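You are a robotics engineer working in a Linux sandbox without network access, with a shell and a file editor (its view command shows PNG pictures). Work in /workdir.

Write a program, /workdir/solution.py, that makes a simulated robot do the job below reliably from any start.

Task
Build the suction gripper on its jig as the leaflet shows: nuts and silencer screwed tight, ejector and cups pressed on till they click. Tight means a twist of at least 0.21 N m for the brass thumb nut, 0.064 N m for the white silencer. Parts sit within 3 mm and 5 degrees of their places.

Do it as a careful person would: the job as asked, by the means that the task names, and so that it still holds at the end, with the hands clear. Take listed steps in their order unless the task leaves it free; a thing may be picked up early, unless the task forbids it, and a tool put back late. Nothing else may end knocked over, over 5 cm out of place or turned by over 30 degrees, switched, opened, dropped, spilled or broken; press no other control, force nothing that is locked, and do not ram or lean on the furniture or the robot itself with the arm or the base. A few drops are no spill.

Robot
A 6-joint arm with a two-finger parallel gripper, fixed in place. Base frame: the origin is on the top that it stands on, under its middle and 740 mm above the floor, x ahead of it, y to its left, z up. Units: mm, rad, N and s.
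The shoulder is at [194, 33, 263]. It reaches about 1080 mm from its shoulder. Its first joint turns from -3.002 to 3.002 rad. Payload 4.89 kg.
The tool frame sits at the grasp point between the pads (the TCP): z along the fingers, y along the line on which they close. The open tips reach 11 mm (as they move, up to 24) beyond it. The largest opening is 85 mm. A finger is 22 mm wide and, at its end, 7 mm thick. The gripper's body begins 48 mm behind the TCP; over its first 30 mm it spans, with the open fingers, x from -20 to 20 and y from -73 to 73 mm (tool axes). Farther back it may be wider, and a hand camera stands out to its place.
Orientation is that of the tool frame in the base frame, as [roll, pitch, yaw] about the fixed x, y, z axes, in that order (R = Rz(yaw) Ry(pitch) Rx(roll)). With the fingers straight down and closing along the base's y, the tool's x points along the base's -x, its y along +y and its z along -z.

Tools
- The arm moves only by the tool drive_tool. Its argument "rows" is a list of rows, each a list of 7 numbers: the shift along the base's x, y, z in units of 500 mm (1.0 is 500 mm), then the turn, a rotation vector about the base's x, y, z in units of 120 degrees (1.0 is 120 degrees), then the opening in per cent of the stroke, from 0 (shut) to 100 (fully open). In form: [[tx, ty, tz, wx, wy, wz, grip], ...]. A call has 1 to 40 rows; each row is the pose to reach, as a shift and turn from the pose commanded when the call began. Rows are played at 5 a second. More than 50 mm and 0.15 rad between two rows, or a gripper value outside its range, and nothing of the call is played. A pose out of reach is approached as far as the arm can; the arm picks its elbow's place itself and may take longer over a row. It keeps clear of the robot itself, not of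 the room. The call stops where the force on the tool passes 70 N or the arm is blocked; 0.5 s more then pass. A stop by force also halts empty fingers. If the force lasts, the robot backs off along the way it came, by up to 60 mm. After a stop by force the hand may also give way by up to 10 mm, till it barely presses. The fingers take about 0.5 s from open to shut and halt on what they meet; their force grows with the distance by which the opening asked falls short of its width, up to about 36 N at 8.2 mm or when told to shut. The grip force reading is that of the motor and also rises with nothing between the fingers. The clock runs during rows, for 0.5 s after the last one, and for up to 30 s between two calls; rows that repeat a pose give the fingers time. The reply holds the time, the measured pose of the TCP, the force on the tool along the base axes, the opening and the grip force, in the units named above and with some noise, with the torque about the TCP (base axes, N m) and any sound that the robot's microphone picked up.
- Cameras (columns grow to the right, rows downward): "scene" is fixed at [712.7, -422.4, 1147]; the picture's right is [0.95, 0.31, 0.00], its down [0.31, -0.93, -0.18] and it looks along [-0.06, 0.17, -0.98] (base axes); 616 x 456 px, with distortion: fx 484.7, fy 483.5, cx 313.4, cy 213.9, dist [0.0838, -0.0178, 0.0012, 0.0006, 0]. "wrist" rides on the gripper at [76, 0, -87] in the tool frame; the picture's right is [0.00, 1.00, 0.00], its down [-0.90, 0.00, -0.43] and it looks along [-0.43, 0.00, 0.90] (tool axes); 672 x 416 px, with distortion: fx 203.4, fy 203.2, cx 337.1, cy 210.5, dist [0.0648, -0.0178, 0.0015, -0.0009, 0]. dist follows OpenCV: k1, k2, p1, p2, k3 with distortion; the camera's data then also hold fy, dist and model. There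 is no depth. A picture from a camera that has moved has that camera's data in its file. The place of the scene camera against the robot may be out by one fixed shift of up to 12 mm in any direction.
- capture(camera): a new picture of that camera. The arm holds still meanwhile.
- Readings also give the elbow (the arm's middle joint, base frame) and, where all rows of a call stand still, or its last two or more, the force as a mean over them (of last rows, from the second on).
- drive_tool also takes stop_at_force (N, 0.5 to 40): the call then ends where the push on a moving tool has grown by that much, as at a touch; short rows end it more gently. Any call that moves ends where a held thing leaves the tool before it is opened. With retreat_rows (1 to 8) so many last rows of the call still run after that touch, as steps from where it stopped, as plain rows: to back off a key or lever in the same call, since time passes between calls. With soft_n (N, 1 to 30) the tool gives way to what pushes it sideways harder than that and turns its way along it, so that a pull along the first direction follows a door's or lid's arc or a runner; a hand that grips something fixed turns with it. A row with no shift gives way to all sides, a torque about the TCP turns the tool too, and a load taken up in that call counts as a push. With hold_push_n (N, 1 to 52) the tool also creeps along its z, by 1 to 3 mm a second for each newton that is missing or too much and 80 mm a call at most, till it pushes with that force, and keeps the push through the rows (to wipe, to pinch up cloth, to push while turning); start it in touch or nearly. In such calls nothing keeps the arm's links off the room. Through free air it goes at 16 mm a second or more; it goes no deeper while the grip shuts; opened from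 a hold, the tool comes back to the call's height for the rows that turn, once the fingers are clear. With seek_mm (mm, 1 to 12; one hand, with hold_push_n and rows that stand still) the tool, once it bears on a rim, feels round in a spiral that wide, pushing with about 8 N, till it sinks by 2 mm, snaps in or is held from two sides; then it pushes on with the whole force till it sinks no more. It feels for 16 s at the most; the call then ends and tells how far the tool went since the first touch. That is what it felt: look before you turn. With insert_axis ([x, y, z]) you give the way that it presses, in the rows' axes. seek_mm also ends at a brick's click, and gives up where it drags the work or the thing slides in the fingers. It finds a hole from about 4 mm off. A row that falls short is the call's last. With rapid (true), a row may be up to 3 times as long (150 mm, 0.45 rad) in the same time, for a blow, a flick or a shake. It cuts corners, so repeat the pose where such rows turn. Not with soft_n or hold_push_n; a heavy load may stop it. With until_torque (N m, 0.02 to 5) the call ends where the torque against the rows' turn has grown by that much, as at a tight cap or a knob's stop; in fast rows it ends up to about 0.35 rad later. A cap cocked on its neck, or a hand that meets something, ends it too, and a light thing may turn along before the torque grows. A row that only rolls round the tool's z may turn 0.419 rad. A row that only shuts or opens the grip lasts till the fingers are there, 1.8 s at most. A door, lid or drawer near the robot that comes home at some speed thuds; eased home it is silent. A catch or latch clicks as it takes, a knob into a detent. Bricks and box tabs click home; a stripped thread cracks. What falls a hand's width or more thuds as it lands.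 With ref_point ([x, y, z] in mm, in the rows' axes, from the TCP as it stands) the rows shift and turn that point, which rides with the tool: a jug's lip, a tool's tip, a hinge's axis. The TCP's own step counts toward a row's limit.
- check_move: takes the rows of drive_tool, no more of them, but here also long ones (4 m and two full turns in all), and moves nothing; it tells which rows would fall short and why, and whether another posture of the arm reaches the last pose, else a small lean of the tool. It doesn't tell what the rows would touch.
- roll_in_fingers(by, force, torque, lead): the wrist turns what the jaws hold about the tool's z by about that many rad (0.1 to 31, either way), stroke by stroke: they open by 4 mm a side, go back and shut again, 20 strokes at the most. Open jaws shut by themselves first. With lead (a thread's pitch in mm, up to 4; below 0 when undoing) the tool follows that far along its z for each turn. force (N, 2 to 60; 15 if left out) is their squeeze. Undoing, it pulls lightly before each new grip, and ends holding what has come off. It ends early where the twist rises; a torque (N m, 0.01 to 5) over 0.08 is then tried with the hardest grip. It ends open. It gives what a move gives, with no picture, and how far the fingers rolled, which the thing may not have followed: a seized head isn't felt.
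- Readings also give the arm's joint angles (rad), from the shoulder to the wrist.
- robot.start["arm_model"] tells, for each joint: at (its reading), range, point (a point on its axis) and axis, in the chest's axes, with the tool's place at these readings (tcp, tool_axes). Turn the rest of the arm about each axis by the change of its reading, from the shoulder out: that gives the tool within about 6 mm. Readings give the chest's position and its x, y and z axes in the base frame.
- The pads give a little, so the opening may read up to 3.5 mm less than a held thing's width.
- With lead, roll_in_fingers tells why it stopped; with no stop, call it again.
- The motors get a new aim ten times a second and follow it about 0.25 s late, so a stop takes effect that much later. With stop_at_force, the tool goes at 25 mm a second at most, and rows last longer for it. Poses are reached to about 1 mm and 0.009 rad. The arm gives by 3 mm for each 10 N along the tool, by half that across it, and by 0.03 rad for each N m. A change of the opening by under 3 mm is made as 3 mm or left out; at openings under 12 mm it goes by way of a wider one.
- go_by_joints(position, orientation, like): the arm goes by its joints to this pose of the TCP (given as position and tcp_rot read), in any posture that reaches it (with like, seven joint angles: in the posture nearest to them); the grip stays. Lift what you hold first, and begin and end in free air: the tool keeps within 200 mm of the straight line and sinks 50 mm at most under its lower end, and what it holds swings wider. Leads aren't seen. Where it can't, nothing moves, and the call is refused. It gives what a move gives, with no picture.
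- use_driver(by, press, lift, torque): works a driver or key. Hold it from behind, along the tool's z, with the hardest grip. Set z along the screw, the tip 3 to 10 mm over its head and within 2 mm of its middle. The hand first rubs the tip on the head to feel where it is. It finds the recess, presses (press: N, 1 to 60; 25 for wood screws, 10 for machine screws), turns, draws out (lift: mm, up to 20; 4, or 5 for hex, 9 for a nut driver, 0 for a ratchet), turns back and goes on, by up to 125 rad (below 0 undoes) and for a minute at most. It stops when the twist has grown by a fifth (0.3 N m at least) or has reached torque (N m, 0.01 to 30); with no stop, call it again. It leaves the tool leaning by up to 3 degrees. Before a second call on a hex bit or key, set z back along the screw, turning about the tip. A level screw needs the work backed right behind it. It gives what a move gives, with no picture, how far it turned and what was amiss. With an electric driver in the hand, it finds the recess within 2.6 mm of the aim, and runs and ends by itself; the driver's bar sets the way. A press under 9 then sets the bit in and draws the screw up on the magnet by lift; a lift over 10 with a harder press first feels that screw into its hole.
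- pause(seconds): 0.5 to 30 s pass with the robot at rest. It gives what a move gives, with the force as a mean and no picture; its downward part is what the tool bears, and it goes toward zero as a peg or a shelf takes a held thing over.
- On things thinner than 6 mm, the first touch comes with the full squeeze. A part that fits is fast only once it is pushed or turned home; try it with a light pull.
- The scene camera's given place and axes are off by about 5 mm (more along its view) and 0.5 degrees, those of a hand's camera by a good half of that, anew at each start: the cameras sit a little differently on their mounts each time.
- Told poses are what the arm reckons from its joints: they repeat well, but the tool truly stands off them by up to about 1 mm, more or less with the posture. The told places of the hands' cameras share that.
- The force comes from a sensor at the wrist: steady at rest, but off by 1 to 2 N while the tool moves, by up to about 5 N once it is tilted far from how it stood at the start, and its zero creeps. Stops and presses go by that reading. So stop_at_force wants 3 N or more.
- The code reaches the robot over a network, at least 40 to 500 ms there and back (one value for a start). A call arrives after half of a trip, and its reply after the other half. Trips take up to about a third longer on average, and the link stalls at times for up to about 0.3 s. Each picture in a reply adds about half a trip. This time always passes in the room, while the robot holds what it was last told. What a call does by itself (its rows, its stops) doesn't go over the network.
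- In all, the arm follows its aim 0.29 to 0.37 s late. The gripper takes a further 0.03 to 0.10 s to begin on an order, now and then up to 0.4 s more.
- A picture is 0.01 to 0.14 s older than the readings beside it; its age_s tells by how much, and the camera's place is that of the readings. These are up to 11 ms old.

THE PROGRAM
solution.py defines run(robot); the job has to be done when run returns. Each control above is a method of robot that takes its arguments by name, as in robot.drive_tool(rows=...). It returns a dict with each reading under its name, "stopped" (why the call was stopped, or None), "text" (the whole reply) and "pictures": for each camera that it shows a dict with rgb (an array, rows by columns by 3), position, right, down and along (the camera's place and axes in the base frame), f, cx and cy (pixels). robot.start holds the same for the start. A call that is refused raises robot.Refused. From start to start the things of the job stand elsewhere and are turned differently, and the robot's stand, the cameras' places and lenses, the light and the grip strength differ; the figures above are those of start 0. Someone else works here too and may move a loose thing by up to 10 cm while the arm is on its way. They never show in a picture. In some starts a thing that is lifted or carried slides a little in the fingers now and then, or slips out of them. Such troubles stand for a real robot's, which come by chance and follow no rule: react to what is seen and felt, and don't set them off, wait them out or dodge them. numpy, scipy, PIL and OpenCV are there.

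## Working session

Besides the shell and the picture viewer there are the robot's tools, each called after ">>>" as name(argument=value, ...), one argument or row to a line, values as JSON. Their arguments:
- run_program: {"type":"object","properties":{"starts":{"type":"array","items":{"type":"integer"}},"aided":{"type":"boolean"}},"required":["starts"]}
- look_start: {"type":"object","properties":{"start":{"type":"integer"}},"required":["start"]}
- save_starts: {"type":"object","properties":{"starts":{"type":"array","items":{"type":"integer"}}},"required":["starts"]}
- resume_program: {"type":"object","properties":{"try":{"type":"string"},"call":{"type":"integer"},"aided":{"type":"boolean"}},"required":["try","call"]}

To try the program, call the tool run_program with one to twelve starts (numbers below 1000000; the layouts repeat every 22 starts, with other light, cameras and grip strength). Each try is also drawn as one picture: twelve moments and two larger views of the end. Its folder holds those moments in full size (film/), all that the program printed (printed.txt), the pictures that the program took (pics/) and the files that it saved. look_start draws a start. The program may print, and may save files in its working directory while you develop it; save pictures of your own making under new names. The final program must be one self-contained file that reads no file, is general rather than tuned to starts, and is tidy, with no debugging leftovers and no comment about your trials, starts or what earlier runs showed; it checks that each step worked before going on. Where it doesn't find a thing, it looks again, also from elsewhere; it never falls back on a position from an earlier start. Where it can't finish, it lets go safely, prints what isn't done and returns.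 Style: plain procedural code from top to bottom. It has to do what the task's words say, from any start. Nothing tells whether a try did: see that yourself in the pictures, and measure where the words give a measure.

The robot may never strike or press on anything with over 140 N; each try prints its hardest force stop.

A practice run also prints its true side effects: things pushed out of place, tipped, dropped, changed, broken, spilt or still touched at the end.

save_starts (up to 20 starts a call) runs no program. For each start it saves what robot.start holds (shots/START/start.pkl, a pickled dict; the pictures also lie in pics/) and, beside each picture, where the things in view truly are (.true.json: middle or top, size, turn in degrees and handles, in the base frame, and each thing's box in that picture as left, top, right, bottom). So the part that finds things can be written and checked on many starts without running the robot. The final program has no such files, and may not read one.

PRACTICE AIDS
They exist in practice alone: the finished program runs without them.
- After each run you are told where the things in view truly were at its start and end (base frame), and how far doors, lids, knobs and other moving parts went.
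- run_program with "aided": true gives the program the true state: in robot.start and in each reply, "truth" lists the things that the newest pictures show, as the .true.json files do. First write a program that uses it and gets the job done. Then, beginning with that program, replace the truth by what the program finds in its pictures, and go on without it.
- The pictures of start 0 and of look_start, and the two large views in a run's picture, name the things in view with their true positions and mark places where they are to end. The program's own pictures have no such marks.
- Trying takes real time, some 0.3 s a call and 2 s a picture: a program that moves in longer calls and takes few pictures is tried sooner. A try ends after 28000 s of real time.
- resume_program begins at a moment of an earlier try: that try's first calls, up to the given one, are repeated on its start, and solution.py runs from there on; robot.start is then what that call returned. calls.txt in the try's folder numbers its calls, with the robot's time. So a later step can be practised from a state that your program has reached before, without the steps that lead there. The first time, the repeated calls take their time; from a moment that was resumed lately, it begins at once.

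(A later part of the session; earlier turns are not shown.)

```bash
cd /workdir && pkill -f fuzz.py; ls; wc -l src/*.py; cat mk.sh; ls runs | tail -15
```

```text
__pycache__
a.txt
bench.py
cal.pkl
cal2.pkl
ck.py
cm.npy
devfoot.py
devlib.py
dv.py
e1.py
e2.py
e3.py
e_tmp.py
ed.py
fuzz.py
fz_a.txt
geo.py
h4.npy
kin.py
m1.py
m2.py
m3.py
m4.py
m5.py
m6.py
m7.py
m_d2.py
m_d3.py
m_d4.py
m_d5.py
m_d6.py
m_d7.py
m_dbg.py
mall.sh
mk.sh
mkck.py
mock.py
mock0.py
mock_a.txt
mock_b.txt
mont.py
p1.py
p2.py
p3.py
p4.py
pics
runs
sbench.py
shots
sm.sh
solution.py
src
src_old1
src_old2
src_old3
src_old4
src_old5
src_old6
start0
stuck.pkl
t1.py
t10.py
t11.py
t12.py
t13.py
t14.py
t15.py
t16.py
t2.py
t20.py
t21.py
t22.py
t23.py
t24.py
t25.py
t26.py
t27.py
t28.py
t3.py
t30.py
t31.py
t32.py
t33.py
t34.py
t4.py
t40.py
t41.py
t42.py
t43.py
t44.py
t45.py
t46.py
t47.py
t48.py
t5.py
t50.py
t51.py
t52.py
t6.py
t7.py
t8.py
t9.py
tab.py
tones.pkl
v
x1.py
x10.py
x11.py
x12.py
x13.py
x2.py
x3.py
x4.py
x5.py
x6.py
x7.py
x8.py
x9.py
xs.py
  226 src/a_shapes.py
  314 src/b_arm.py
  123 src/c_fit.py
  137 src/d_find.py
  263 src/d_parts.py
  155 src/e_grip.py
  577 src/f_handle.py
 1795 total
#!/bin/bash
# dev build: src + dev harness + experiment
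cd /workdir; (for f in src/[a-z]_*.py; do cat $f; echo; echo; done; cat devfoot.py; cat "$@") > solution.py
038_start122
039_start126
040_start128
041_start132
041_start133
041_start134
041_start135
041_start136
041_start137
041_start138
041_start139
041_start140
041_start141
041_start144
041_start146
```

```bash
cd /workdir && cat src/a_shapes.py
```

```text
"""Builds the suction gripper on its jig.

Lengths are in mm and poses are 4x4 matrices. Every part is found by fitting the edges of its shape to
the hand camera's pictures, picked with a grip that is checked against the room, measured again in the
fingers, and then set, pressed or screwed into its place.
"""
import re
from functools import lru_cache
from heapq import heapify, heappop, heappush
from itertools import product, takewhile

import cv2
import numpy as np
from scipy.optimize import least_squares
from scipy.spatial.transform import Rotation

UP = np.array([0.0, 0.0, 1.0])
W = {}  # all that is known about the robot and the bench in this run


# ---------------------------------------------------------------- geometry

def unit(v):
    return np.asarray(v, float) / (np.linalg.norm(v, axis=-1, keepdims=True) + 1e-12)


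def turn(vector):
    return Rotation.from_rotvec(vector).as_matrix()


def turn_of(matrix):
    return Rotation.from_matrix(matrix).as_rotvec()


def frame(origin=(0, 0, 0), axes=None):
    pose = np.eye(4)
    pose[:3, 3] = origin
    if axes is not None:
        pose[:3, :3] = axes
    return pose


def flat(x, y, z=0.0, yaw=0.0):
    return frame((x, y, z), turn(yaw * UP))


def inverse(pose):
    return frame(-pose[:3, :3].T @ pose[:3, 3], pose[:3, :3].T)


def apply(pose, points):
    return np.asarray(points, float) @ pose[:3, :3].T + pose[:3, 3]


def shifted(pose, by):
    return frame(pose[:3, 3] + by, pose[:3, :3])


def turned(pose, vector, pivot):
    spin = turn(vector)
    return frame(pivot + spin @ (pose[:3, 3] - pivot), spin @ pose[:3, :3])


def yaw_of(pose):
    return np.arctan2(pose[1, 0], pose[0, 0])


def tilt_of(pose):
    return angle_between(pose[:3, 2], UP)


def heading(yaw):
    return np.array([np.cos(yaw), np.sin(yaw), 0.0])


def angle_between(a, b):
    return float(np.arccos(np.clip(unit(a) @ unit(b), -1, 1)))


def swing(a, b):
    """The shortest turn that takes direction a to direction b."""
    axis = np.cross(a, b)
    if np.linalg.norm(axis) < 1e-9:
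        axis = np.cross(a, [0.6, 0.8, 0.0])
    return unit(axis) * angle_between(a, b)


def tool_axes(yaw, lean=0.0):
    """Fingers down, the camera's side toward yaw; a positive lean points the fingers to that side."""
    x = np.cos(lean) * heading(yaw) + np.sin(lean) * UP
    z = np.sin(lean) * heading(yaw) - np.cos(lean) * UP
    return np.stack([x, np.cross(z, x), z], 1)


# ---------------------------------------------------------------- shapes

def shape(boxes=(), rounds=(), holes=(), lines=(), step=1.0):
    """Boxes are (x, y, low, high, half x, half y), upright cylinders (x, y, low, high, radius).

    Holes (x, y, z, radius) and lines (from, to) only add edges.
    """
    boxes, rounds = np.array(boxes, float).reshape(-1, 6), np.array(rounds, float).reshape(-1, 5)
    lines, circles = list(lines), list(holes)
    for x, y, low, high, hx, hy in boxes:
        corners = [(x - hx, y - hy), (x + hx, y - hy), (x + hx, y + hy), (x - hx, y + hy)]
        for a, b in zip(corners, corners[1:] + corners[:1]):
            lines += [((*a, low), (*b, low)), ((*a, high), (*b, high)), ((*a, low), (*a, high))]
    for x, y, low, high, r in rounds:
        circles += [(x, y, low, r), (x, y, high, r)] if high - low > 1 else [(x, y, (low + high) / 2, r)]
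    points, tangents = [np.zeros((0, 3))], [np.zeros((0, 3))]
    for a, b in np.array(lines, float):
        count = max(1, int(np.linalg.norm(b - a) / step))
        points.append(a + (b - a) * ((np.arange(count) + 0.5) / count)[:, None])
        tangents.append(np.tile(unit(b - a), (count, 1)))
    for x, y, z, r in circles:
        t = np.linspace(0, 2 * np.pi, max(8, int(2 * np.pi * r / step)), endpoint=False)
        points.append(np.stack([x + r * np.cos(t), y + r * np.sin(t), z + 0 * t], 1))
        tangents.append(np.stack([-np.sin(t), np.cos(t), 0 * t], 1))
    low = np.concatenate([np.c_[boxes[:, :2] - boxes[:, 4:], boxes[:, 2]], np.c_[rounds[:, :2] - rounds[:, 4:], rounds[:, 2]]])
    high = np.concatenate([np.c_[boxes[:, :2] + boxes[:, 4:], boxes[:, 3]], np.c_[rounds[:, :2] + rounds[:, 4:], rounds[:, 3]]])
    return {'boxes': boxes, 'rounds': rounds, 'points': np.concatenate(points), 'tangents': np.concatenate(tangents),
            'step': step, 'middle': (low.min(0) + high.max(0)) / 2, 'half': (high.max(0) - low.min(0)) / 2}


BOTH = (-1, 1)
JIG = shape(boxes=[(0, 0, 0, 10, 125, 105)] + [(78 * s, 0, 10, 40, 34, 20) for s in BOTH],
            rounds=[(0, 0, 10, 40, 31.5)] + [(56 * s, 0, 40, 50, 4) for s in BOTH]
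            + [(95 * s, 80 * t, 10, 56, 11) for s in BOTH for t in BOTH]
            + [(55 * s, 88 * t, 10, 13, 5) for s in BOTH for t in BOTH])
BOARD = shape(boxes=[(0, 0, 0, 8, 135, 110)],
              rounds=[(x, y, 8, 16, 3) for x in (-105, -35, 35, 105) for y in (0, 70)] + [(35, -70, 8, 16, 9.5)])
GRIPPER = shape(boxes=[(0, 0, 40, 108, 34, 22)] + [(95 * s, 0, 40, 86, 25, 100) for s in BOTH],
                rounds=[(95 * s, 80 * t, 70, 125, 20) for s in BOTH for t in BOTH], step=2.0)  # the room it takes once built
STAND = shape(boxes=[(0, -30, 0, 100, 143, 178)], rounds=[(60, 0, 100, 330, 76), (-95, -160, 100, 900, 54)], step=20.0)
LEAFLET = shape(boxes=[(0, 2, 0, 303, 210, 2)])  # its frame stands on the lower edge of the face and leans with it
LEAFLET_ROOM = shape(boxes=[(0, 25, 0, 300, 213, 27)], step=20.0)
LEAFLET_FOOT = shape(boxes=[(0, 100, 0, 12, 210, 100)], step=10.0)
LEAFLET_LEAN = frame((0, 0, 2), turn((-0.525, 0, 0)))
SHAPES = {
    'spine': shape(boxes=[(0, 0, 0, 16, 120, 22)] + [(x * s, 0, 16, 21, 2.6, 22) for x in (76.4, 113.6) for s in BOTH],
                   rounds=[(95 * s, 0, 16, 39, 4) for s in BOTH] + [(21 * s, 0, 16, 26, 4) for s in BOTH],
                   holes=[(56 * s, 0, 16, 4.5) for s in BOTH]),
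    'rail': shape(boxes=[(0, 0, 0, 14, 100, 15)],
                  rounds=[(80 * s, 0, 14, 35, 4.9) for s in BOTH] + [(80 * s, 0, 35, 45.5, 3.9) for s in BOTH],
                  holes=[(0, 0, 14, 4.7)]),
    'ejector': shape(boxes=[(0, 0, 0, 26, 34, 15)], holes=[(0, 0, 26, 5), (-21, 0, 0, 4.3), (21, 0, 0, 4.3)]),
    'nut': shape(rounds=[(0, 0, 0, 5, 9), (0, 0, 5, 16, 14.8)], holes=[(0, 0, 16, 4.2), (0, 0, 0, 4.2)]),
    'silencer': shape(rounds=[(0, 0, 0, 8, 4.6), (0, 0, 8, 32.3, 11), (0, 0, 33.7, 34.2, 9.3)]),
    'sleeve': shape(rounds=[(0, 0, 0, 22, 10.5)], holes=[(0, 0, 22, 5.5), (0, 0, 0, 5.5)]),
    'cup': shape(rounds=[(0, 0, 0, 15, 8.7), (0, 0, 15, 15.5, 16.2), (0, 0, 23.5, 24, 16.2), (0, 0, 32.7, 33.2, 20)],
                 holes=[(0, 0, 0, 4)]),
}
ROUND, LONG = ('nut', 'silencer', 'sleeve', 'cup'), ('spine', 'rail')
COUNTS = {'spine': 1, 'rail': 2, 'nut': 2, 'ejector': 1, 'silencer': 1, 'sleeve': 4, 'cup': 4}


def tip_reach(opening):
    """How far the finger tips stand out beyond the tool's point at this opening."""
    return np.sqrt(57.15 ** 2 - (opening / 2 - 6) ** 2) - 32.8


@lru_cache(maxsize=None)
def hand_shape(opening, with_camera=True):
    tip, pad = tip_reach(opening), opening / 2
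    boxes = [(0, 0, -80, -48, 20, 40)] + with_camera * [(80, 0, -118, -90, 18, 14), (50, 0, -126, -104, 20, 7)]
    for s in BOTH:
        outer = max(pad + 31, 66)
        boxes += [(0, s * (pad + 3.7), tip - 38, tip, 11, 3.7), (0, s * (pad + 10), tip - 46, tip - 5.5, 8, 3.5),
                  (0, s * (pad + 15), tip - 58, tip - 43, 17, 16), (0, s * (outer + 8) / 2, -98, tip - 58, 19.5, (outer - 8) / 2)]
    return shape(boxes, [(0, 0, -200, -78, 38)], step=5.0)


def distance(form, points):
    """The signed distance of points, given in the shape's own frame, from the shape."""
    p = points[..., None, :]
    best = np.full(points.shape[:-1], 1e6)
    for rows in (form['boxes'], form['rounds']):
        if len(rows):
            side = p[..., :2] - rows[:, :2]
            side = np.abs(side) - rows[:, 4:] if rows.shape[1] == 6 else np.linalg.norm(side, axis=-1, keepdims=True) - rows[:, 4:]
            out = np.concatenate([side, np.maximum(rows[:, 2] - p[..., 2], p[..., 2] - rows[:, 3])[..., None]], -1)
            best = np.minimum(best, (np.linalg.norm(np.maximum(out, 0), axis=-1) + np.minimum(out.max(-1), 0)).min(-1))
    return best


def hidden(form, points, eye, grow=-0.2):
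    """Whether the shape lies between each point and the eye, all in the shape's own frame."""
    p, d = points[:, None, :], (eye - points)[:, None, :] + 1e-7
    hit = np.zeros(len(points), bool)
    for rows in (form['boxes'], form['rounds']):
        if not len(rows):
            continue
        a, b = (rows[:, 2] - grow - p[..., 2]) / d[..., 2], (rows[:, 3] + grow - p[..., 2]) / d[..., 2]
        first, last = np.maximum(np.minimum(a, b), 0), np.minimum(np.maximum(a, b), 1)
        side, size = p[..., :2] - rows[:, :2], rows[:, 4:] + grow
        if rows.shape[1] == 6:
            a, b = (-size - side) / d[..., :2], (size - side) / d[..., :2]
            enter, leave = np.minimum(a, b).max(-1), np.maximum(a, b).min(-1)
        else:
            dd = (d[..., :2] ** 2).sum(-1)
            near = -(side * d[..., :2]).sum(-1) / dd
            room = near ** 2 - ((side ** 2).sum(-1) - size[:, 0] ** 2) / dd
            half = np.sign(room) * np.sqrt(np.abs(room))
            enter, leave = near - half, near + half
        hit |= (np.maximum(first, enter) < np.minimum(last, leave)).any(1)
    return hit


def outline(form, eye, spacing):
    """Points and tangents of the edges that the eye sees, about one for each spacing, in the shape's frame."""
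    points, tangents = [form['points']], [form['tangents']]
    for x, y, low, high, r in form['rounds']:
        side = np.array([eye[0] - x, eye[1] - y])
        far = np.linalg.norm(side)
        if far > 1.5 * r and high - low > 1:
            z = np.arange(low + 0.5, high, form['step'])
            for s in BOTH:
                rim = (x, y) + r * heading(np.arctan2(side[1], side[0]) + s * np.arccos(r / far))[:2]
                points.append(np.c_[np.tile(rim, (len(z), 1)), z])
                tangents.append(np.tile(UP, (len(z), 1)))
    every = max(1, int(round(spacing / form['step'])))
    points, tangents = np.concatenate(points)[::every], np.concatenate(tangents)[::every]
    seen = ~hidden(form, points, eye)
    return points[seen], tangents[seen]
```

```bash
cd /workdir && cat src/b_arm.py
```

```text
# ---------------------------------------------------------------- the arm

SHOULDER = np.array([60.0, 0.0, 263.0])  # where the first two axes cross
AHEAD = np.array([550.0, 0.0, 0.0])  # the middle of the arm's reach
UPPER, FORE, SIDESTEP, WRIST, HAND = 425.0, 392.0, 134.0, 100.0, 242.0
JOINT_LOW = np.array([-2.9, -0.5, 0.07, -1.1, 0.35, -3.0])
JOINT_HIGH = np.array([2.9, 1.9, 2.78, 4.7, 2.8, 3.0])


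class Trouble(Exception):
    """A step did not work out."""


class NoRoom(Trouble):
    """The arm can't get to where a step needs it."""


class Missing(Trouble):
    """A thorough search has found nothing."""


def joints_for(pose):
    """The six joint angles for a pose of the tool, elbow up, or None where it is out of reach."""
    z = pose[:3, 2]
    wrist = pose[:3, 3] - HAND * z - SHOULDER
    out = np.hypot(wrist[0], wrist[1])
    if out < SIDESTEP + 5:
        return None
    base = np.arctan2(wrist[1], wrist[0]) - np.arcsin(SIDESTEP / out)
    ahead, left = heading(base), heading(base + np.pi / 2)
    link = unit(np.cross(z, left))
    reach = wrist - WRIST * link - SIDESTEP * left
    bend = (reach @ reach - UPPER ** 2 - FORE ** 2) / (2 * UPPER * FORE)
    if abs(bend) > 1:
        return None
    elbow = np.arccos(bend)
    lift = np.arctan2(reach @ ahead, reach[2]) - np.arctan2(FORE * np.sin(elbow), UPPER + FORE * bend)
    return np.array([base, lift, elbow, lift + elbow - np.arctan2(-link[2], link @ ahead),
                     np.arccos(z @ left), np.arctan2(pose[:3, 1] @ link, -pose[:3, 0] @ link)])


def in_range(q):
    return q is not None and (q >= JOINT_LOW).all() and (q <= JOINT_HIGH).all()


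def arm_at(q):
    """The tool's pose at these joint angles, and balls (centres, radii) that cover the arm."""
    ahead, left = heading(q[0]), heading(q[0] + np.pi / 2)
    elbow = SHOULDER + UPPER * (np.sin(q[1]) * ahead + np.cos(q[1]) * UP)
    wrist = elbow + FORE * (np.sin(q[1] + q[2]) * ahead + np.cos(q[1] + q[2]) * UP)
    dip = q[1] + q[2] - q[3]
    link = np.cos(dip) * ahead - np.sin(dip) * UP
    z = np.cos(q[4]) * left + np.sin(q[4]) * np.cross(left, link)
    x = -np.cos(q[5]) * link + np.sin(q[5]) * np.cross(link, z)
    neck = wrist + SIDESTEP * left + WRIST * link
    rods = [(SHOULDER + 138 * left, elbow + 138 * left, 76, 16), (elbow + 7 * left, elbow + 150 * left, 70, 5),
            (elbow + 7 * left, wrist + 7 * left, 64, 14), (wrist - 15 * left, wrist + 134 * left, 58, 6),
            (neck - 115 * link, neck, 56, 5), (neck - 20 * z, neck + 60 * z, 52, 3)]
    centres = np.concatenate([np.linspace(a, b, count) for a, b, _, count in rods])
    radii = np.concatenate([np.full(count, r) for _, _, r, count in rods])
    return frame(neck + HAND * z, np.stack([x, np.cross(z, x), z], 1)), centres, radii


def fixtures():
    return [(form, W[name]) for name, form in (('jig', JIG), ('board', BOARD)) if name in W]


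def scenery(but=None):
    """The jig, the board and the parts on the bench, as (shape, pose) pairs."""
    return fixtures() + [(SHAPES[t['kind']], t['pose']) for t in W['things'] if t is not but and t is not W['held']]


def room(but=None):
    leaflet = [(LEAFLET_ROOM, W['leaflet'] @ LEAFLET_LEAN), (LEAFLET_FOOT, W['leaflet'])] if 'leaflet' in W else []
    return scenery(but) + leaflet + [(STAND, np.eye(4))]


def gap(points, others, radii=0.0, enough=25.0):
    """The least distance, up to enough, of balls at these points from the (shape, pose) pairs."""
    radii, best = np.broadcast_to(radii, len(points)), enough
    for form, pose in others:
        local = (points - pose[:3, 3]) @ pose[:3, :3]
        near = (np.abs(local - form['middle']) - form['half']).max(1) - radii < best
        if near.any():
            best = min(best, (distance(form, local[near]) - radii[near]).min())
    return best


def arm_gap(pose, others):
    """The room that the arm's links have at this pose of the tool; very little where it is out of reach."""
    q = joints_for(pose)
    if not in_range(q):
        return -1000.0
    _, centres, radii = arm_at(q)
    return min(gap(centres, [other for other in others if other[0] is not STAND], radii, 40.0),
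               gap(centres[21:], [(STAND, np.eye(4))], 44.0, 40.0), (centres[:, 2] - radii).min())


def hand_points(opening):
    """Points on the hand and on what it holds, in the tool's frame."""
    points = hand_shape(opening)['points']
    if W['held'] is not None:
        points = np.concatenate([points, apply(W['in_hand'], SHAPES[W['held']['kind']]['points'][::4])])
    return points


def cheapest(options, extra, check=None):
    """Of the (cost, choice) pairs, the choice with the least cost plus extra(choice) that passes the check, or None."""
    queue, refusals = [(cost, True, number) for number, (cost, _) in enumerate(options)], 0
    heapify(queue)
    while queue and queue[0][0] < np.inf and refusals < 90:
        cost, partial, number = heappop(queue)
        choice = options[number][1]
        if partial:
            heappush(queue, (cost + extra(choice), False, number))
        elif check is None or check(choice):
            return choice
        else:
            refusals += 1
    return None


# ---------------------------------------------------------------- moving

def note_reply(reply):
    W['reply'] = reply
    W['tool'] = frame(reply['position'], Rotation.from_euler('xyz', reply['tcp_rot']).as_matrix())
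    W['opening'] = float(np.clip(reply['grip_width'], 0, 85))
    W['heard'] += str(reply.get('heard', ''))
    return reply


def holding():
    return W['opening'] > 8 and W['reply']['finger_force'] > 3


def rows_for(poses, opening):
    """The poses as shifts and turns from the pose last told. The turns grow on beyond half a turn."""
    rows, last = [], np.zeros(3)
    for pose in poses:
        spin = turn_of(pose[:3, :3] @ W['aim'][:3, :3].T)
        last = min((spin, spin - 2 * np.pi * unit(spin)), key=lambda other: np.linalg.norm(other - last))
        rows.append([*(pose[:3, 3] - W['aim'][:3, 3]) / 500, *last / np.radians(120), np.clip(opening / 0.85, 0, 100)])
    return np.array(rows).tolist()


def falls_short(poses, opening):
    """Asks the robot which of these poses it would not get to, and gives how far each is from the end of the list."""
    rows = rows_for(poses, opening)[::-1 - len(poses) // 41][::-1]
    try:
        short = re.search(r'fall short: row ([\d, ]+)', W['robot'].check_move(rows=rows)['text'])
    except W['robot'].Refused:
        return []
    return [len(rows) - int(number) for number in re.findall(r'\d+', short[1])] if short else []


def drive(poses, **options):
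    """Plays the poses as rows and tells why they were cut short, if they were. W['aim'] is the pose last told."""
    while poses:
        rows = list(takewhile(lambda row: np.linalg.norm(row[3:6]) < 1.24, rows_for(poses[:40], W['grip'])))
        last, poses = poses[len(rows) - 1], poses[len(rows):]
        reply = note_reply(W['robot'].drive_tool(rows=rows, **options))
        stopped = reply['stopped'] or ('out of reach' in reply['text'] and 'out of reach') or None
        off = inverse(last) @ W['tool']
        astray = np.abs(off[:3, 3]).max() > 1.5 or np.abs(turn_of(off[:3, :3])).max() > 0.014
        W['aim'] = W['tool'] if stopped or (astray and np.linalg.norm(reply['force']) < 3) else last
        if W['held'] is not None and (not holding() or 'left the tool' in str(stopped)):
            raise Trouble(f"the {W['held']['kind']} has left the fingers")
        if stopped:
            return stopped
    return None


def straight(start, end, step=45.0):
    shift, spin = end[:3, 3] - start[:3, 3], turn_of(end[:3, :3] @ start[:3, :3].T)
    count = int(np.ceil(max(np.linalg.norm(shift) / step, np.linalg.norm(spin) / 0.13, 1)))
    return [frame(start[:3, 3] + shift * k / count, turn(spin * k / count) @ start[:3, :3]) for k in range(1, count + 1)]


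def move(goal, step=45.0, **options):
    return drive(straight(W['aim'], goal, step), **options)


def lift(by, step=20.0, **options):
    return move(shifted(W['aim'], by * UP), step, **options)


def set_grip(opening):
    W['grip'] = opening
    if drive([W['aim']] * 3):
        drive([W['aim']] * 4)


def settle(goal):
    """Goes to a pose nearby and trims off what the motors' coarse steps leave."""
    move(goal)
    for _ in range(3):
        off, spin = goal[:3, 3] - W['tool'][:3, 3], turn_of(goal[:3, :3] @ W['tool'][:3, :3].T)
        if np.linalg.norm(off[:2]) < 0.55 and abs(off[2]) < 1 and np.abs(spin).max() < 0.0065:
            break
        move(shifted(turned(W['aim'], 0.7 * spin, W['aim'][:3, 3]), 0.7 * off))


def swept(start, end):
    """Rows from one pose to another with all joints turning evenly."""
    a, b = joints_for(start), joints_for(end)
    fine = [arm_at(q)[0] for q in np.linspace(a, b, 3 + int(np.abs(b - a).max() / 0.015))]
    rows = [start]
    for last, pose in zip(fine, fine[1:]):
        step = inverse(rows[-1]) @ pose
        if np.linalg.norm(step[:3, 3]) > 47 or np.trace(step[:3, :3]) < 1 + 2 * np.cos(0.14):
            rows.append(last)
    return rows[1:] + [end]


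def raised(pose, height, radius=0):
    """The pose lifted to that height and pushed out to that radius at least, or as near to this as the arm gets."""
    outward = (pose[:3, 3] - SHOULDER) * (1, 1, 0)
    high = shifted(pose, max(0, height - pose[2, 3]) * UP + max(0, radius - np.linalg.norm(outward)) * unit(outward))
    for by in (0, -15, 15, -30, 30, -60, 60, -100, 100, -150):
        if in_range(joints_for(shifted(high, by * unit(outward)))):
            return shifted(high, by * unit(outward))
    return pose


def route(start, goal, opening):
    """Rows that lead clear of everything known: up, across and down, as low as that can be done."""
    points, others, best, chosen = hand_points(opening), room(), 1.0, None
    if joints_for(start) is None or joints_for(goal) is None:
        return straight(start, goal) if np.linalg.norm(start[:3, 3] - goal[:3, 3]) < 30 else None

    def space(pose):
        hand, reach = apply(pose, points), arm_gap(pose, others)
        return min(gap(hand, others, enough=12.0), hand[:, 2].min() - 38, 12.0 if reach == -1000 else reach + 4)

    ends = [(pose[:3, 3], 12 - space(pose)) for pose in (start, goal)]
    for radius, height in product((0, 400, 500), (0, 100, 130, 160, 200, 260, 330, 400)):
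        a, b = raised(start, height, radius), raised(goal, height, radius)
        rows, least = straight(start, a) + swept(a, b) + straight(b, goal), 12.0
        for pose in (p for one, two in zip([start] + rows, rows) for p in straight(one, two, 25.0)):
            excused = max(0, *(lack - 0.15 * np.linalg.norm(pose[:3, 3] - end) for end, lack in ends))
            least = min(least, space(pose) + excused)
            if least <= best + 1:
                break
        else:
            if start is W['aim'] and falls_short(rows, opening):
                chosen = chosen or rows
            else:
                best, chosen = least, rows
        if best >= 11:
            break
    return chosen


def within_reach(tool, opening):
    """Whether the robot is ready to come down to this pose from above. It judges by the fingers as they stand now."""
    if joints_for(W['aim']) is None:
        return True
    above = raised(tool, tool[2, 3] + 100)
    if min(falls_short(swept(W['aim'], above)[::-2][::-1] + straight(above, tool, 50.0), opening), default=9) > 1:
        return True
    if W['held'] is not None or W['grip'] < opening + 3:
        return False
    set_grip(opening)
    return within_reach(tool, opening)


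def travel(goal, opening=None):
    """Takes the tool to a pose in free air; empty fingers go to the given opening on the way."""
    rows = route(W['aim'], goal, max(W['opening'], opening or 0))
    if rows is None:
        raise NoRoom('there is no clear way for the arm')
    if opening is not None and W['held'] is None:
        W['grip'] = opening
    stopped = drive(rows)
    if stopped and np.linalg.norm(W['tool'][:3, 3] - goal[:3, 3]) > 4:
        raise (NoRoom if 'blocked' in stopped else Trouble)('the arm was stopped on its way: ' + stopped)
    if W['aim'] is not rows[-1]:
        move(goal)


def look():
    """A picture from the hand camera, once the arm is at rest. The force that it then reads counts as none."""
    drive([W['aim']])
    W['free'] = np.array(W['reply']['force'])
    return make_view(W['robot'].capture(camera='wrist')['pictures']['wrist'], W['tool'], W['opening'])


def look_at(point, distance, earlier=(), side=UP):
    """A picture of the point from about that far off, roughly from the given side but not as in the earlier views."""
    others, here, options = room(), joints_for(W['aim']), []
    for farther, lean, yaw in product((1, 1.35, 1.8), (0, -0.3, 0.3, -0.6, 0.6), np.arange(24) * np.pi / 12):
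        axes = tool_axes(yaw, lean)
        sight = axes @ W['mount'][:3, 2]
        tool = frame(point - farther * distance * sight - axes @ W['mount'][:3, 3], axes)
        q = joints_for(tool)
        if in_range(q):
            alike = sum(max(0, 0.65 - angle_between(sight, point - camera(view)[:3, 3])) for view in earlier)
            effort = np.abs(q - here) @ (1, 1, 1, 0.5, 0.5, 0.3) if here is not None else 0
            askew = max(0, angle_between(-sight, side) - 0.7)
            options.append((effort + 3 * abs(lean) + 8 * (alike + 2 * askew + farther - 1), tool))

    def hindrance(tool):
        eye, mark = (tool @ W['mount'])[:3, 3], np.r_[point[:2], max(point[2], 12)]
        blind = any(hidden(form, apply(inverse(pose), [mark]), apply(inverse(pose), eye))[0]
                    for form, pose in others if gap(mark[None], [(form, pose)]) > 8)
        clear = arm_gap(tool, others) > 12 and gap(apply(tool, hand_points(85)), others) > 15
        return 6 * blind if clear and route(W['aim'], tool, 85) else np.inf

    tool = cheapest(options, hindrance, lambda tool: within_reach(tool, 85))
    if tool is None:
        raise NoRoom('there is no place to look from')
    travel(tool, 85)
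    return look()
```

```bash
cd /workdir && cat src/c_fit.py src/d_find.py
```

```text
# ---------------------------------------------------------------- pictures and edge fitting

def make_view(picture, tool=None, opening=85.0):
    """A picture with its camera; with the tool's pose given, it is one of the hand camera."""
    axes = np.stack([picture['right'], picture['down'], picture['along']], 1)
    rgb = np.asarray(picture['rgb'], np.float32)
    return {'image': cv2.GaussianBlur(rgb, (0, 0), 0.7), 'told': frame(picture['position'], turn(turn_of(axes))),
            'focal': np.array([picture['f'], picture.get('fy', picture['f'])]),
            'centre': np.array([picture['cx'], picture['cy']]), 'dist': np.array(picture.get('dist', np.zeros(5)), float),
            'tool': tool, 'hand': None if tool is None else hand_shape(opening, False)}


def camera(view):
    return view['told'] if view['tool'] is None else view['told'] @ W['eye']


def project(view, points):
    c = apply(inverse(camera(view)), points)
    xy = np.clip(c[..., :2] / np.maximum(c[..., 2:], 1e-3), -2.0, 2.0)
    x, y = xy[..., 0], xy[..., 1]
    k1, k2, p1, p2, k3 = view['dist']
    r = np.minimum(x * x + y * y, 3.6)
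    gain = 1 + r * (k1 + r * (k2 + r * k3))
    pixels = np.stack([x * gain + 2 * p1 * x * y + p2 * (r + 2 * x * x), y * gain + p1 * (r + 2 * y * y) + 2 * p2 * x * y], -1)
    return np.where((c[..., 2:] > 20) & (r[..., None] < 3.6), pixels * view['focal'] + view['centre'], -99.0)


def rays(view, pixels):
    bent = (np.asarray(pixels, float) - view['centre']) / view['focal']
    k1, k2, p1, p2, k3 = view['dist']
    x, y = bent[..., 0], bent[..., 1]
    for _ in range(8):
        r = np.minimum(x * x + y * y, 3.6)
        gain = 1 + r * (k1 + r * (k2 + r * k3))
        x, y = ((bent[..., 0] - 2 * p1 * x * y - p2 * (r + 2 * x * x)) / gain,
                (bent[..., 1] - p1 * (r + 2 * y * y) - 2 * p2 * x * y) / gain)
    return unit(np.stack([x, y, np.ones_like(x)], -1) @ camera(view)[:3, :3].T)


def at_height(view, pixels, z):
    eye, d = camera(view)[:3, 3], rays(view, pixels)
    return eye + d * ((z - eye[2]) / np.minimum(d[..., 2:], -1e-3))


def in_picture(view, pixels, margin=3):
    rows, columns = view['image'].shape[:2]
    return (pixels >= margin).all(-1) & (pixels < (columns - 1 - margin, rows - 1 - margin)).all(-1)


def covered(view, points, others=()):
    """Whether the hand or one of the other (shape, pose) pairs hides each point."""
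    eye = camera(view)[:3, 3]
    out = np.zeros(len(points), bool)
    for form, pose in list(others) + ([] if view['tool'] is None else [(view['hand'], view['tool'])]):
        back = inverse(pose)
        out |= hidden(form, apply(back, points), apply(back, eye), 0.8 if form is view['hand'] else -0.5)
    return out


def seen_edges(form, pose, view, others=(), pixels_apart=2.0):
    """The shape's visible edge points: in the base frame, in the picture, and their normals there."""
    eye = apply(inverse(pose), camera(view)[:3, 3])
    spacing = pixels_apart * np.linalg.norm(eye - form['middle']) / view['focal'][0]
    points, tangents = outline(form, eye, spacing)
    ahead, points = apply(pose, points + 0.2 * tangents), apply(pose, points)
    pixels = project(view, points)
    along = unit(project(view, ahead) - pixels)
    keep = in_picture(view, pixels) & ~covered(view, points, others)
    return points[keep], pixels[keep], np.stack([-along[keep, 1], along[keep, 0]], 1)


def sample(image, pixels):
    maps = np.ascontiguousarray(pixels, np.float32)
    return cv2.remap(image, maps, None, cv2.INTER_LINEAR, borderMode=cv2.BORDER_REPLICATE)


def find_edges(view, pixels, normals, spread):
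    """For each point the offset along its normal to the likeliest edge, and that edge's strength from 0 to 1."""
    offsets = np.arange(-np.ceil(2 * spread) - 1.5, np.ceil(2 * spread) + 1.6, 0.5)
    line = pixels[:, None] + offsets[:, None] * normals[:, None]
    aside = np.stack([-normals[:, 1], normals[:, 0]], 1)[:, None]
    colour = sum(sample(view['image'], line + k * aside) for k in (-1, 0, 1)) / 3
    slope = np.linalg.norm(colour[:, 2:] - colour[:, :-2], axis=2)
    left, mid, right = slope[:, :-2], slope[:, 1:-1], slope[:, 2:]
    strength = np.where((mid >= left) & (mid > right), mid ** 2 / (mid ** 2 + 6.0 ** 2), 0)
    best = np.argmax(strength * (1 + 0.1 * np.log1p(mid)) * np.exp(-0.5 * (offsets[2:-2] / (spread + 0.5)) ** 2), 1)
    pick = np.arange(len(pixels)), best
    fine = 0.25 * (left[pick] - right[pick]) / np.minimum(left[pick] - 2 * mid[pick] + right[pick], -1e-6)
    return offsets[2:-2][best] + np.clip(fine, -0.3, 0.3), strength[pick]


def edge_terms(form, pose, view, others, spread):
    """Edge points, their pixel offsets, weights, and how many pixels each moves for a mm along each base axis."""
    points, pixels, normals = seen_edges(form, pose, view, others)
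    if not len(points):
        return points, np.zeros(0), np.zeros(0), points
    offset, strength = find_edges(view, pixels, normals, spread)
    rate = np.stack([((project(view, points + 0.1 * e) - pixels) * normals).sum(1) / 0.1 for e in np.eye(3)], 1)
    return points, offset, strength / (1 + (offset / spread) ** 2) ** 2, np.clip(rate, -10, 10)


LYING = (50, 50, 0.3, 0.002, 0.002, 1)  # how freely a fit may shift and turn a thing: along, then about x, y, z
STANDING = (50, 50, 0.3, 0.002, 0.002, 0.002)
LOOSE = (30, 30, 30, 0.6, 0.6, 0.6)
COARSE, FINE = (4, 4, 3, 2, 2, 1.3, 1, 0.8, 0.8), (2, 1.5, 1, 0.8, 0.8)


def fit(form, pose, views, freedom, others=(), spreads=COARSE, axes=np.eye(3)):
    """Draws the shape's edges onto those of the pictures. Gives the pose and the share of edges that match."""
    total, share = np.zeros(6), 0.0
    for spread in spreads:
        pivot = apply(pose, form['middle'])
        points, offset, weight, rate = map(np.concatenate, zip(*[edge_terms(form, pose, v, others, spread) for v in views]))
        if len(points) < 10:
            return pose, 0.0
        share = float(weight.mean())
        rows = np.c_[rate @ axes, np.cross(points - pivot, rate) @ axes]
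        weight = weight / max(spread, 1.0) ** 2
        stiff = 1 / np.square(freedom)
        step = np.linalg.solve(rows.T @ (rows * weight[:, None]) + np.diag(stiff), rows.T @ (weight * offset) - stiff * total)
        total += step
        pose = shifted(turned(pose, axes @ step[3:], pivot), axes @ step[:3])
    return pose, share
# ---------------------------------------------------------------- colours

def ramp(values, none, full):
    return np.clip((values - none) / (full - none), 0, 1)


def filled(layer):
    outlines, _ = cv2.findContours(np.uint8(layer > 0.5), cv2.RETR_EXTERNAL, cv2.CHAIN_APPROX_SIMPLE)
    return np.maximum(layer, cv2.drawContours(np.zeros_like(layer), outlines, -1, 1, cv2.FILLED))


def layers(view):
    """Per pixel: lightness and warmth against the bench's tone, and how well the colour suits each thing."""
    if view.get('tone') is not W['tone']:
        red, green, blue = np.moveaxis(np.log(view['image'] + 10) - W['tone'], 2, 0).astype(np.float32)
        light, warm, yellow = (red + green + blue) / 3, red - blue, green - (red + blue) / 2
        grey = ramp(warm, -0.04, -0.11) * ramp(warm, -0.42, -0.32)
        glare = ramp(view['image'].max(2), 240, 250) * ramp(light, 0.12, 0.22) * ramp(abs(yellow), 0.1, 0.06)
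        gold = ramp(yellow, 0.07, 0.14)
        gold = filled(np.maximum(gold, glare * cv2.dilate(gold, np.ones((31, 31)))))
        view['tone'], view['layers'] = W['tone'], {
            'light': light, 'jig': ramp(warm, -0.05, -0.45) * ramp(warm, -1.0, -0.75), 'nut': gold, 'sleeve': gold, 'cup': ramp(warm, -0.65, -0.9),
            'bench': ramp(abs(warm), 0.1, 0.06) * ramp(abs(yellow), 0.05, 0.03) * ramp(light, -0.8, -0.55),
            'board': ramp(warm, 0.15, 0.28) * ramp(abs(yellow - 0.03), 0.1, 0.06),
            'ejector': ramp(yellow, -0.05, -0.14) * ramp(warm, 0.05, 0.25),
            'rail': np.maximum(grey * ramp(light, -0.1, -0.35), ramp(light, -0.75, -1.05) * ramp(abs(warm), 0.45, 0.3)),
            'spine': np.maximum(grey * ramp(light, -0.8, -0.45), glare),
            'silencer': np.maximum(grey * ramp(light, -0.45, -0.1), glare)}
    return view['layers']


def note_bench_tone(views):
    """Takes the bench's colour from a ring close around the jig."""
    ring = apply(W['jig'], [(x, y, 0) for x in range(-160, 161, 10) for y in range(-130, 131, 10) if abs(x) > 135 or abs(y) > 115])
    ring = ring[[gap(point[None] + UP, room()) > 3 for point in ring]]
    tones = [sample(v['image'], project(v, ring)[None])[0][in_picture(v, project(v, ring)) & ~covered(v, ring, room())] for v in views]
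    tones = np.log(np.concatenate(tones) + 10)
    light = tones.mean(1, keepdims=True)
    W['tone'] = np.percentile(light, 65) + np.median(tones - light, 0)


def clear_sight(view, others, height=11.0):
    """1 for the pixels that see down to that height, 0 where the hand or one of these stands in the way."""
    rows, columns = view['image'].shape[:2]
    pixels = np.stack(np.meshgrid(np.arange(1.5, columns, 4), np.arange(1.5, rows, 4)), -1)
    blind = covered(view, at_height(view, pixels.reshape(-1, 2), height), others).reshape(pixels.shape[:2])
    return cv2.erode(cv2.resize(1 - np.float32(blind), (columns, rows)).round(), np.ones((5, 5)))


# ---------------------------------------------------------------- finding the jig, the board and the leaflet

def top_marks(form, values, step):
    """Points on the shape's top and on the bench around it, each with the value that goes with its height."""
    x, y = [np.arange(step / 2 - reach, reach, step) for reach in step * np.ceil((form['half'][:2] + 20) / step)]
    points = np.stack(np.broadcast_arrays(x[:, None], y, 0.0), -1).reshape(-1, 3)
    expected = np.zeros(len(points))
    for height, value in values:
        inside = distance(form, points * (1, 1, 0) + (height - 0.5) * UP) < 0
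        points[inside, 2], expected[inside] = height, value
    return points, expected


def jig_marks(step):
    return (*top_marks(JIG, ((10, 1.0), (40, 0.45), (56, 0.25)), step), 'jig')


def leaflet_marks():
    """Points on the lowest row of the leaflet's pictures and on the bench before it, with their lightness."""
    x, z = [a.ravel() for a in np.meshgrid(np.arange(-204.0, 205, 12), np.arange(-30.0, 100, 12))]
    dark = (z > 17) & (z < 84) & (abs(x - 99) < 40) | (np.hypot((x + 100) / 40, (z - 46) / 24) < 1)
    return np.where(z[:, None] > 0, apply(LEAFLET_LEAN, np.c_[x, 0 * x, z]), np.c_[x, z, 0 * x]), np.where(dark, -1.0, 0.1 * (z > 0)), 'light'


def likeness(view, marks, places, blur):
    """How well the picture correlates with the marks (points, values, layer) at each place (x, y, yaw)."""
    points, expected, layer = marks
    image, scores = cv2.GaussianBlur(layers(view)[layer], (0, 0), blur), []
    sight = cv2.GaussianBlur(clear_sight(view, ()), (0, 0), blur) ** 4
    for chunk in np.array_split(places, 1 + len(places) // 500):
        spun = (points[:, 0] + 1j * points[:, 1]) * np.exp(1j * chunk[:, 2:]) + chunk[:, :1] + 1j * chunk[:, 1:2]
        pixels = project(view, np.stack(np.broadcast_arrays(spun.real, spun.imag, points[:, 2]), -1))
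        seen = in_picture(view, pixels) * sample(sight, pixels) + 1e-6
        a, b = [c - (seen * c).sum(1, keepdims=True) / seen.sum(1, keepdims=True) for c in (sample(image, pixels), expected)]
        spread = ((seen * a * a).mean(1) + 0.1 * expected.var()) * expected.var()
        scores.append((seen * a * b).mean(1) / np.sqrt(spread))
    return np.concatenate(scores)


def search(views, marks, around, reach, step):
    """The best pose for the marks and its score, within reach (x, y, yaw) of a pose, coarse to fine."""
    best, score = around, 0.0
    for _ in range(3):
        grid = np.stack(np.meshgrid(*[np.arange(-r, r + s / 2, s) for r, s in zip(reach, step)]), -1).reshape(-1, 3)
        places = np.c_[apply(best, grid * (1, 1, 0))[:, :2], yaw_of(best) + grid[:, 2]]
        blurs = [max(0.4 * step[0], 4.0) * v['focal'][0] / np.linalg.norm(camera(v)[:3, 3] - best[:3, 3]) for v in views]
        scores = np.array([likeness(v, marks, places, blur) for v, blur in zip(views, blurs)])
        pick = np.argmax((np.maximum(scores, 0) ** 2).sum(0))
        best, score = flat(places[pick, 0], places[pick, 1], 0, places[pick, 2]), scores[:, pick].max()
        reach, step = np.multiply(step, 4 / 3), np.divide(step, 3)
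    return best, score


def find_jig(views):
    return search(views, jig_marks(26), frame(AHEAD), (550, 800, np.pi / 2), (25, 25, 0.3))


def find_board(views):
    """The board lies beside one short side of the jig."""
    marks = (*top_marks(BOARD, ((8, 1.0),), 20), 'board')
    return max((search(views, marks, W['jig'] @ flat(0, 0, 0, yaw) @ flat(340, 0), (100, 160, 0.3), (20, 20, 0.15))
                for yaw in (0, np.pi)), key=lambda found: found[1])


def find_leaflet(views):
    """The leaflet stands behind one long side of the jig and faces it."""
    return max((search(views, leaflet_marks(), W['jig'] @ flat(0, 0, 0, yaw) @ flat(0, 220), (240, 105, 0.3), (15, 15, 0.1))
                for yaw in (0, np.pi)), key=lambda found: found[1])


def calibrate(views):
    """Finds the jig's pose and, with it, how the hand camera truly sits on its mount. Says whether the views agree."""
    jig, sightings = W['jig'], []
    for view in views:
        pose, share = fit(JIG, jig, [view], (10, 10, 10, 0.03, 0.03, 0.1))
        if share < 0.55 and len(seen_edges(JIG, jig, view)[0]) > 150:
            pose, _ = search([view], jig_marks(10), jig, (32, 32, 0.12), (8, 8, 0.06))
            pose, share = fit(JIG, pose, [view], (10, 10, 10, 0.03, 0.03, 0.1), spreads=(8, 8, 6, 5) + COARSE + FINE)
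        points, pixels, _ = seen_edges(JIG, pose, view, pixels_apart=8)
        if share > 0.5 and len(points) > 35:
            sightings.append((view, apply(inverse(pose), points), pixels))

    def misfit(x):
        W['jig'], W['eye'] = jig @ flat(x[0], x[1], 0, x[2] / 100), frame(x[3:6], turn(x[6:] / 100))
        return np.concatenate([(project(v, apply(W['jig'], p)) - u).ravel() for v, p, u in sightings] + [x[3:6] / 3, x[6:]])

    rest = misfit(least_squares(misfit, np.zeros(9), loss='soft_l1').x)
    return len(sightings) > 2 and np.abs(rest).mean() < 0.5
```

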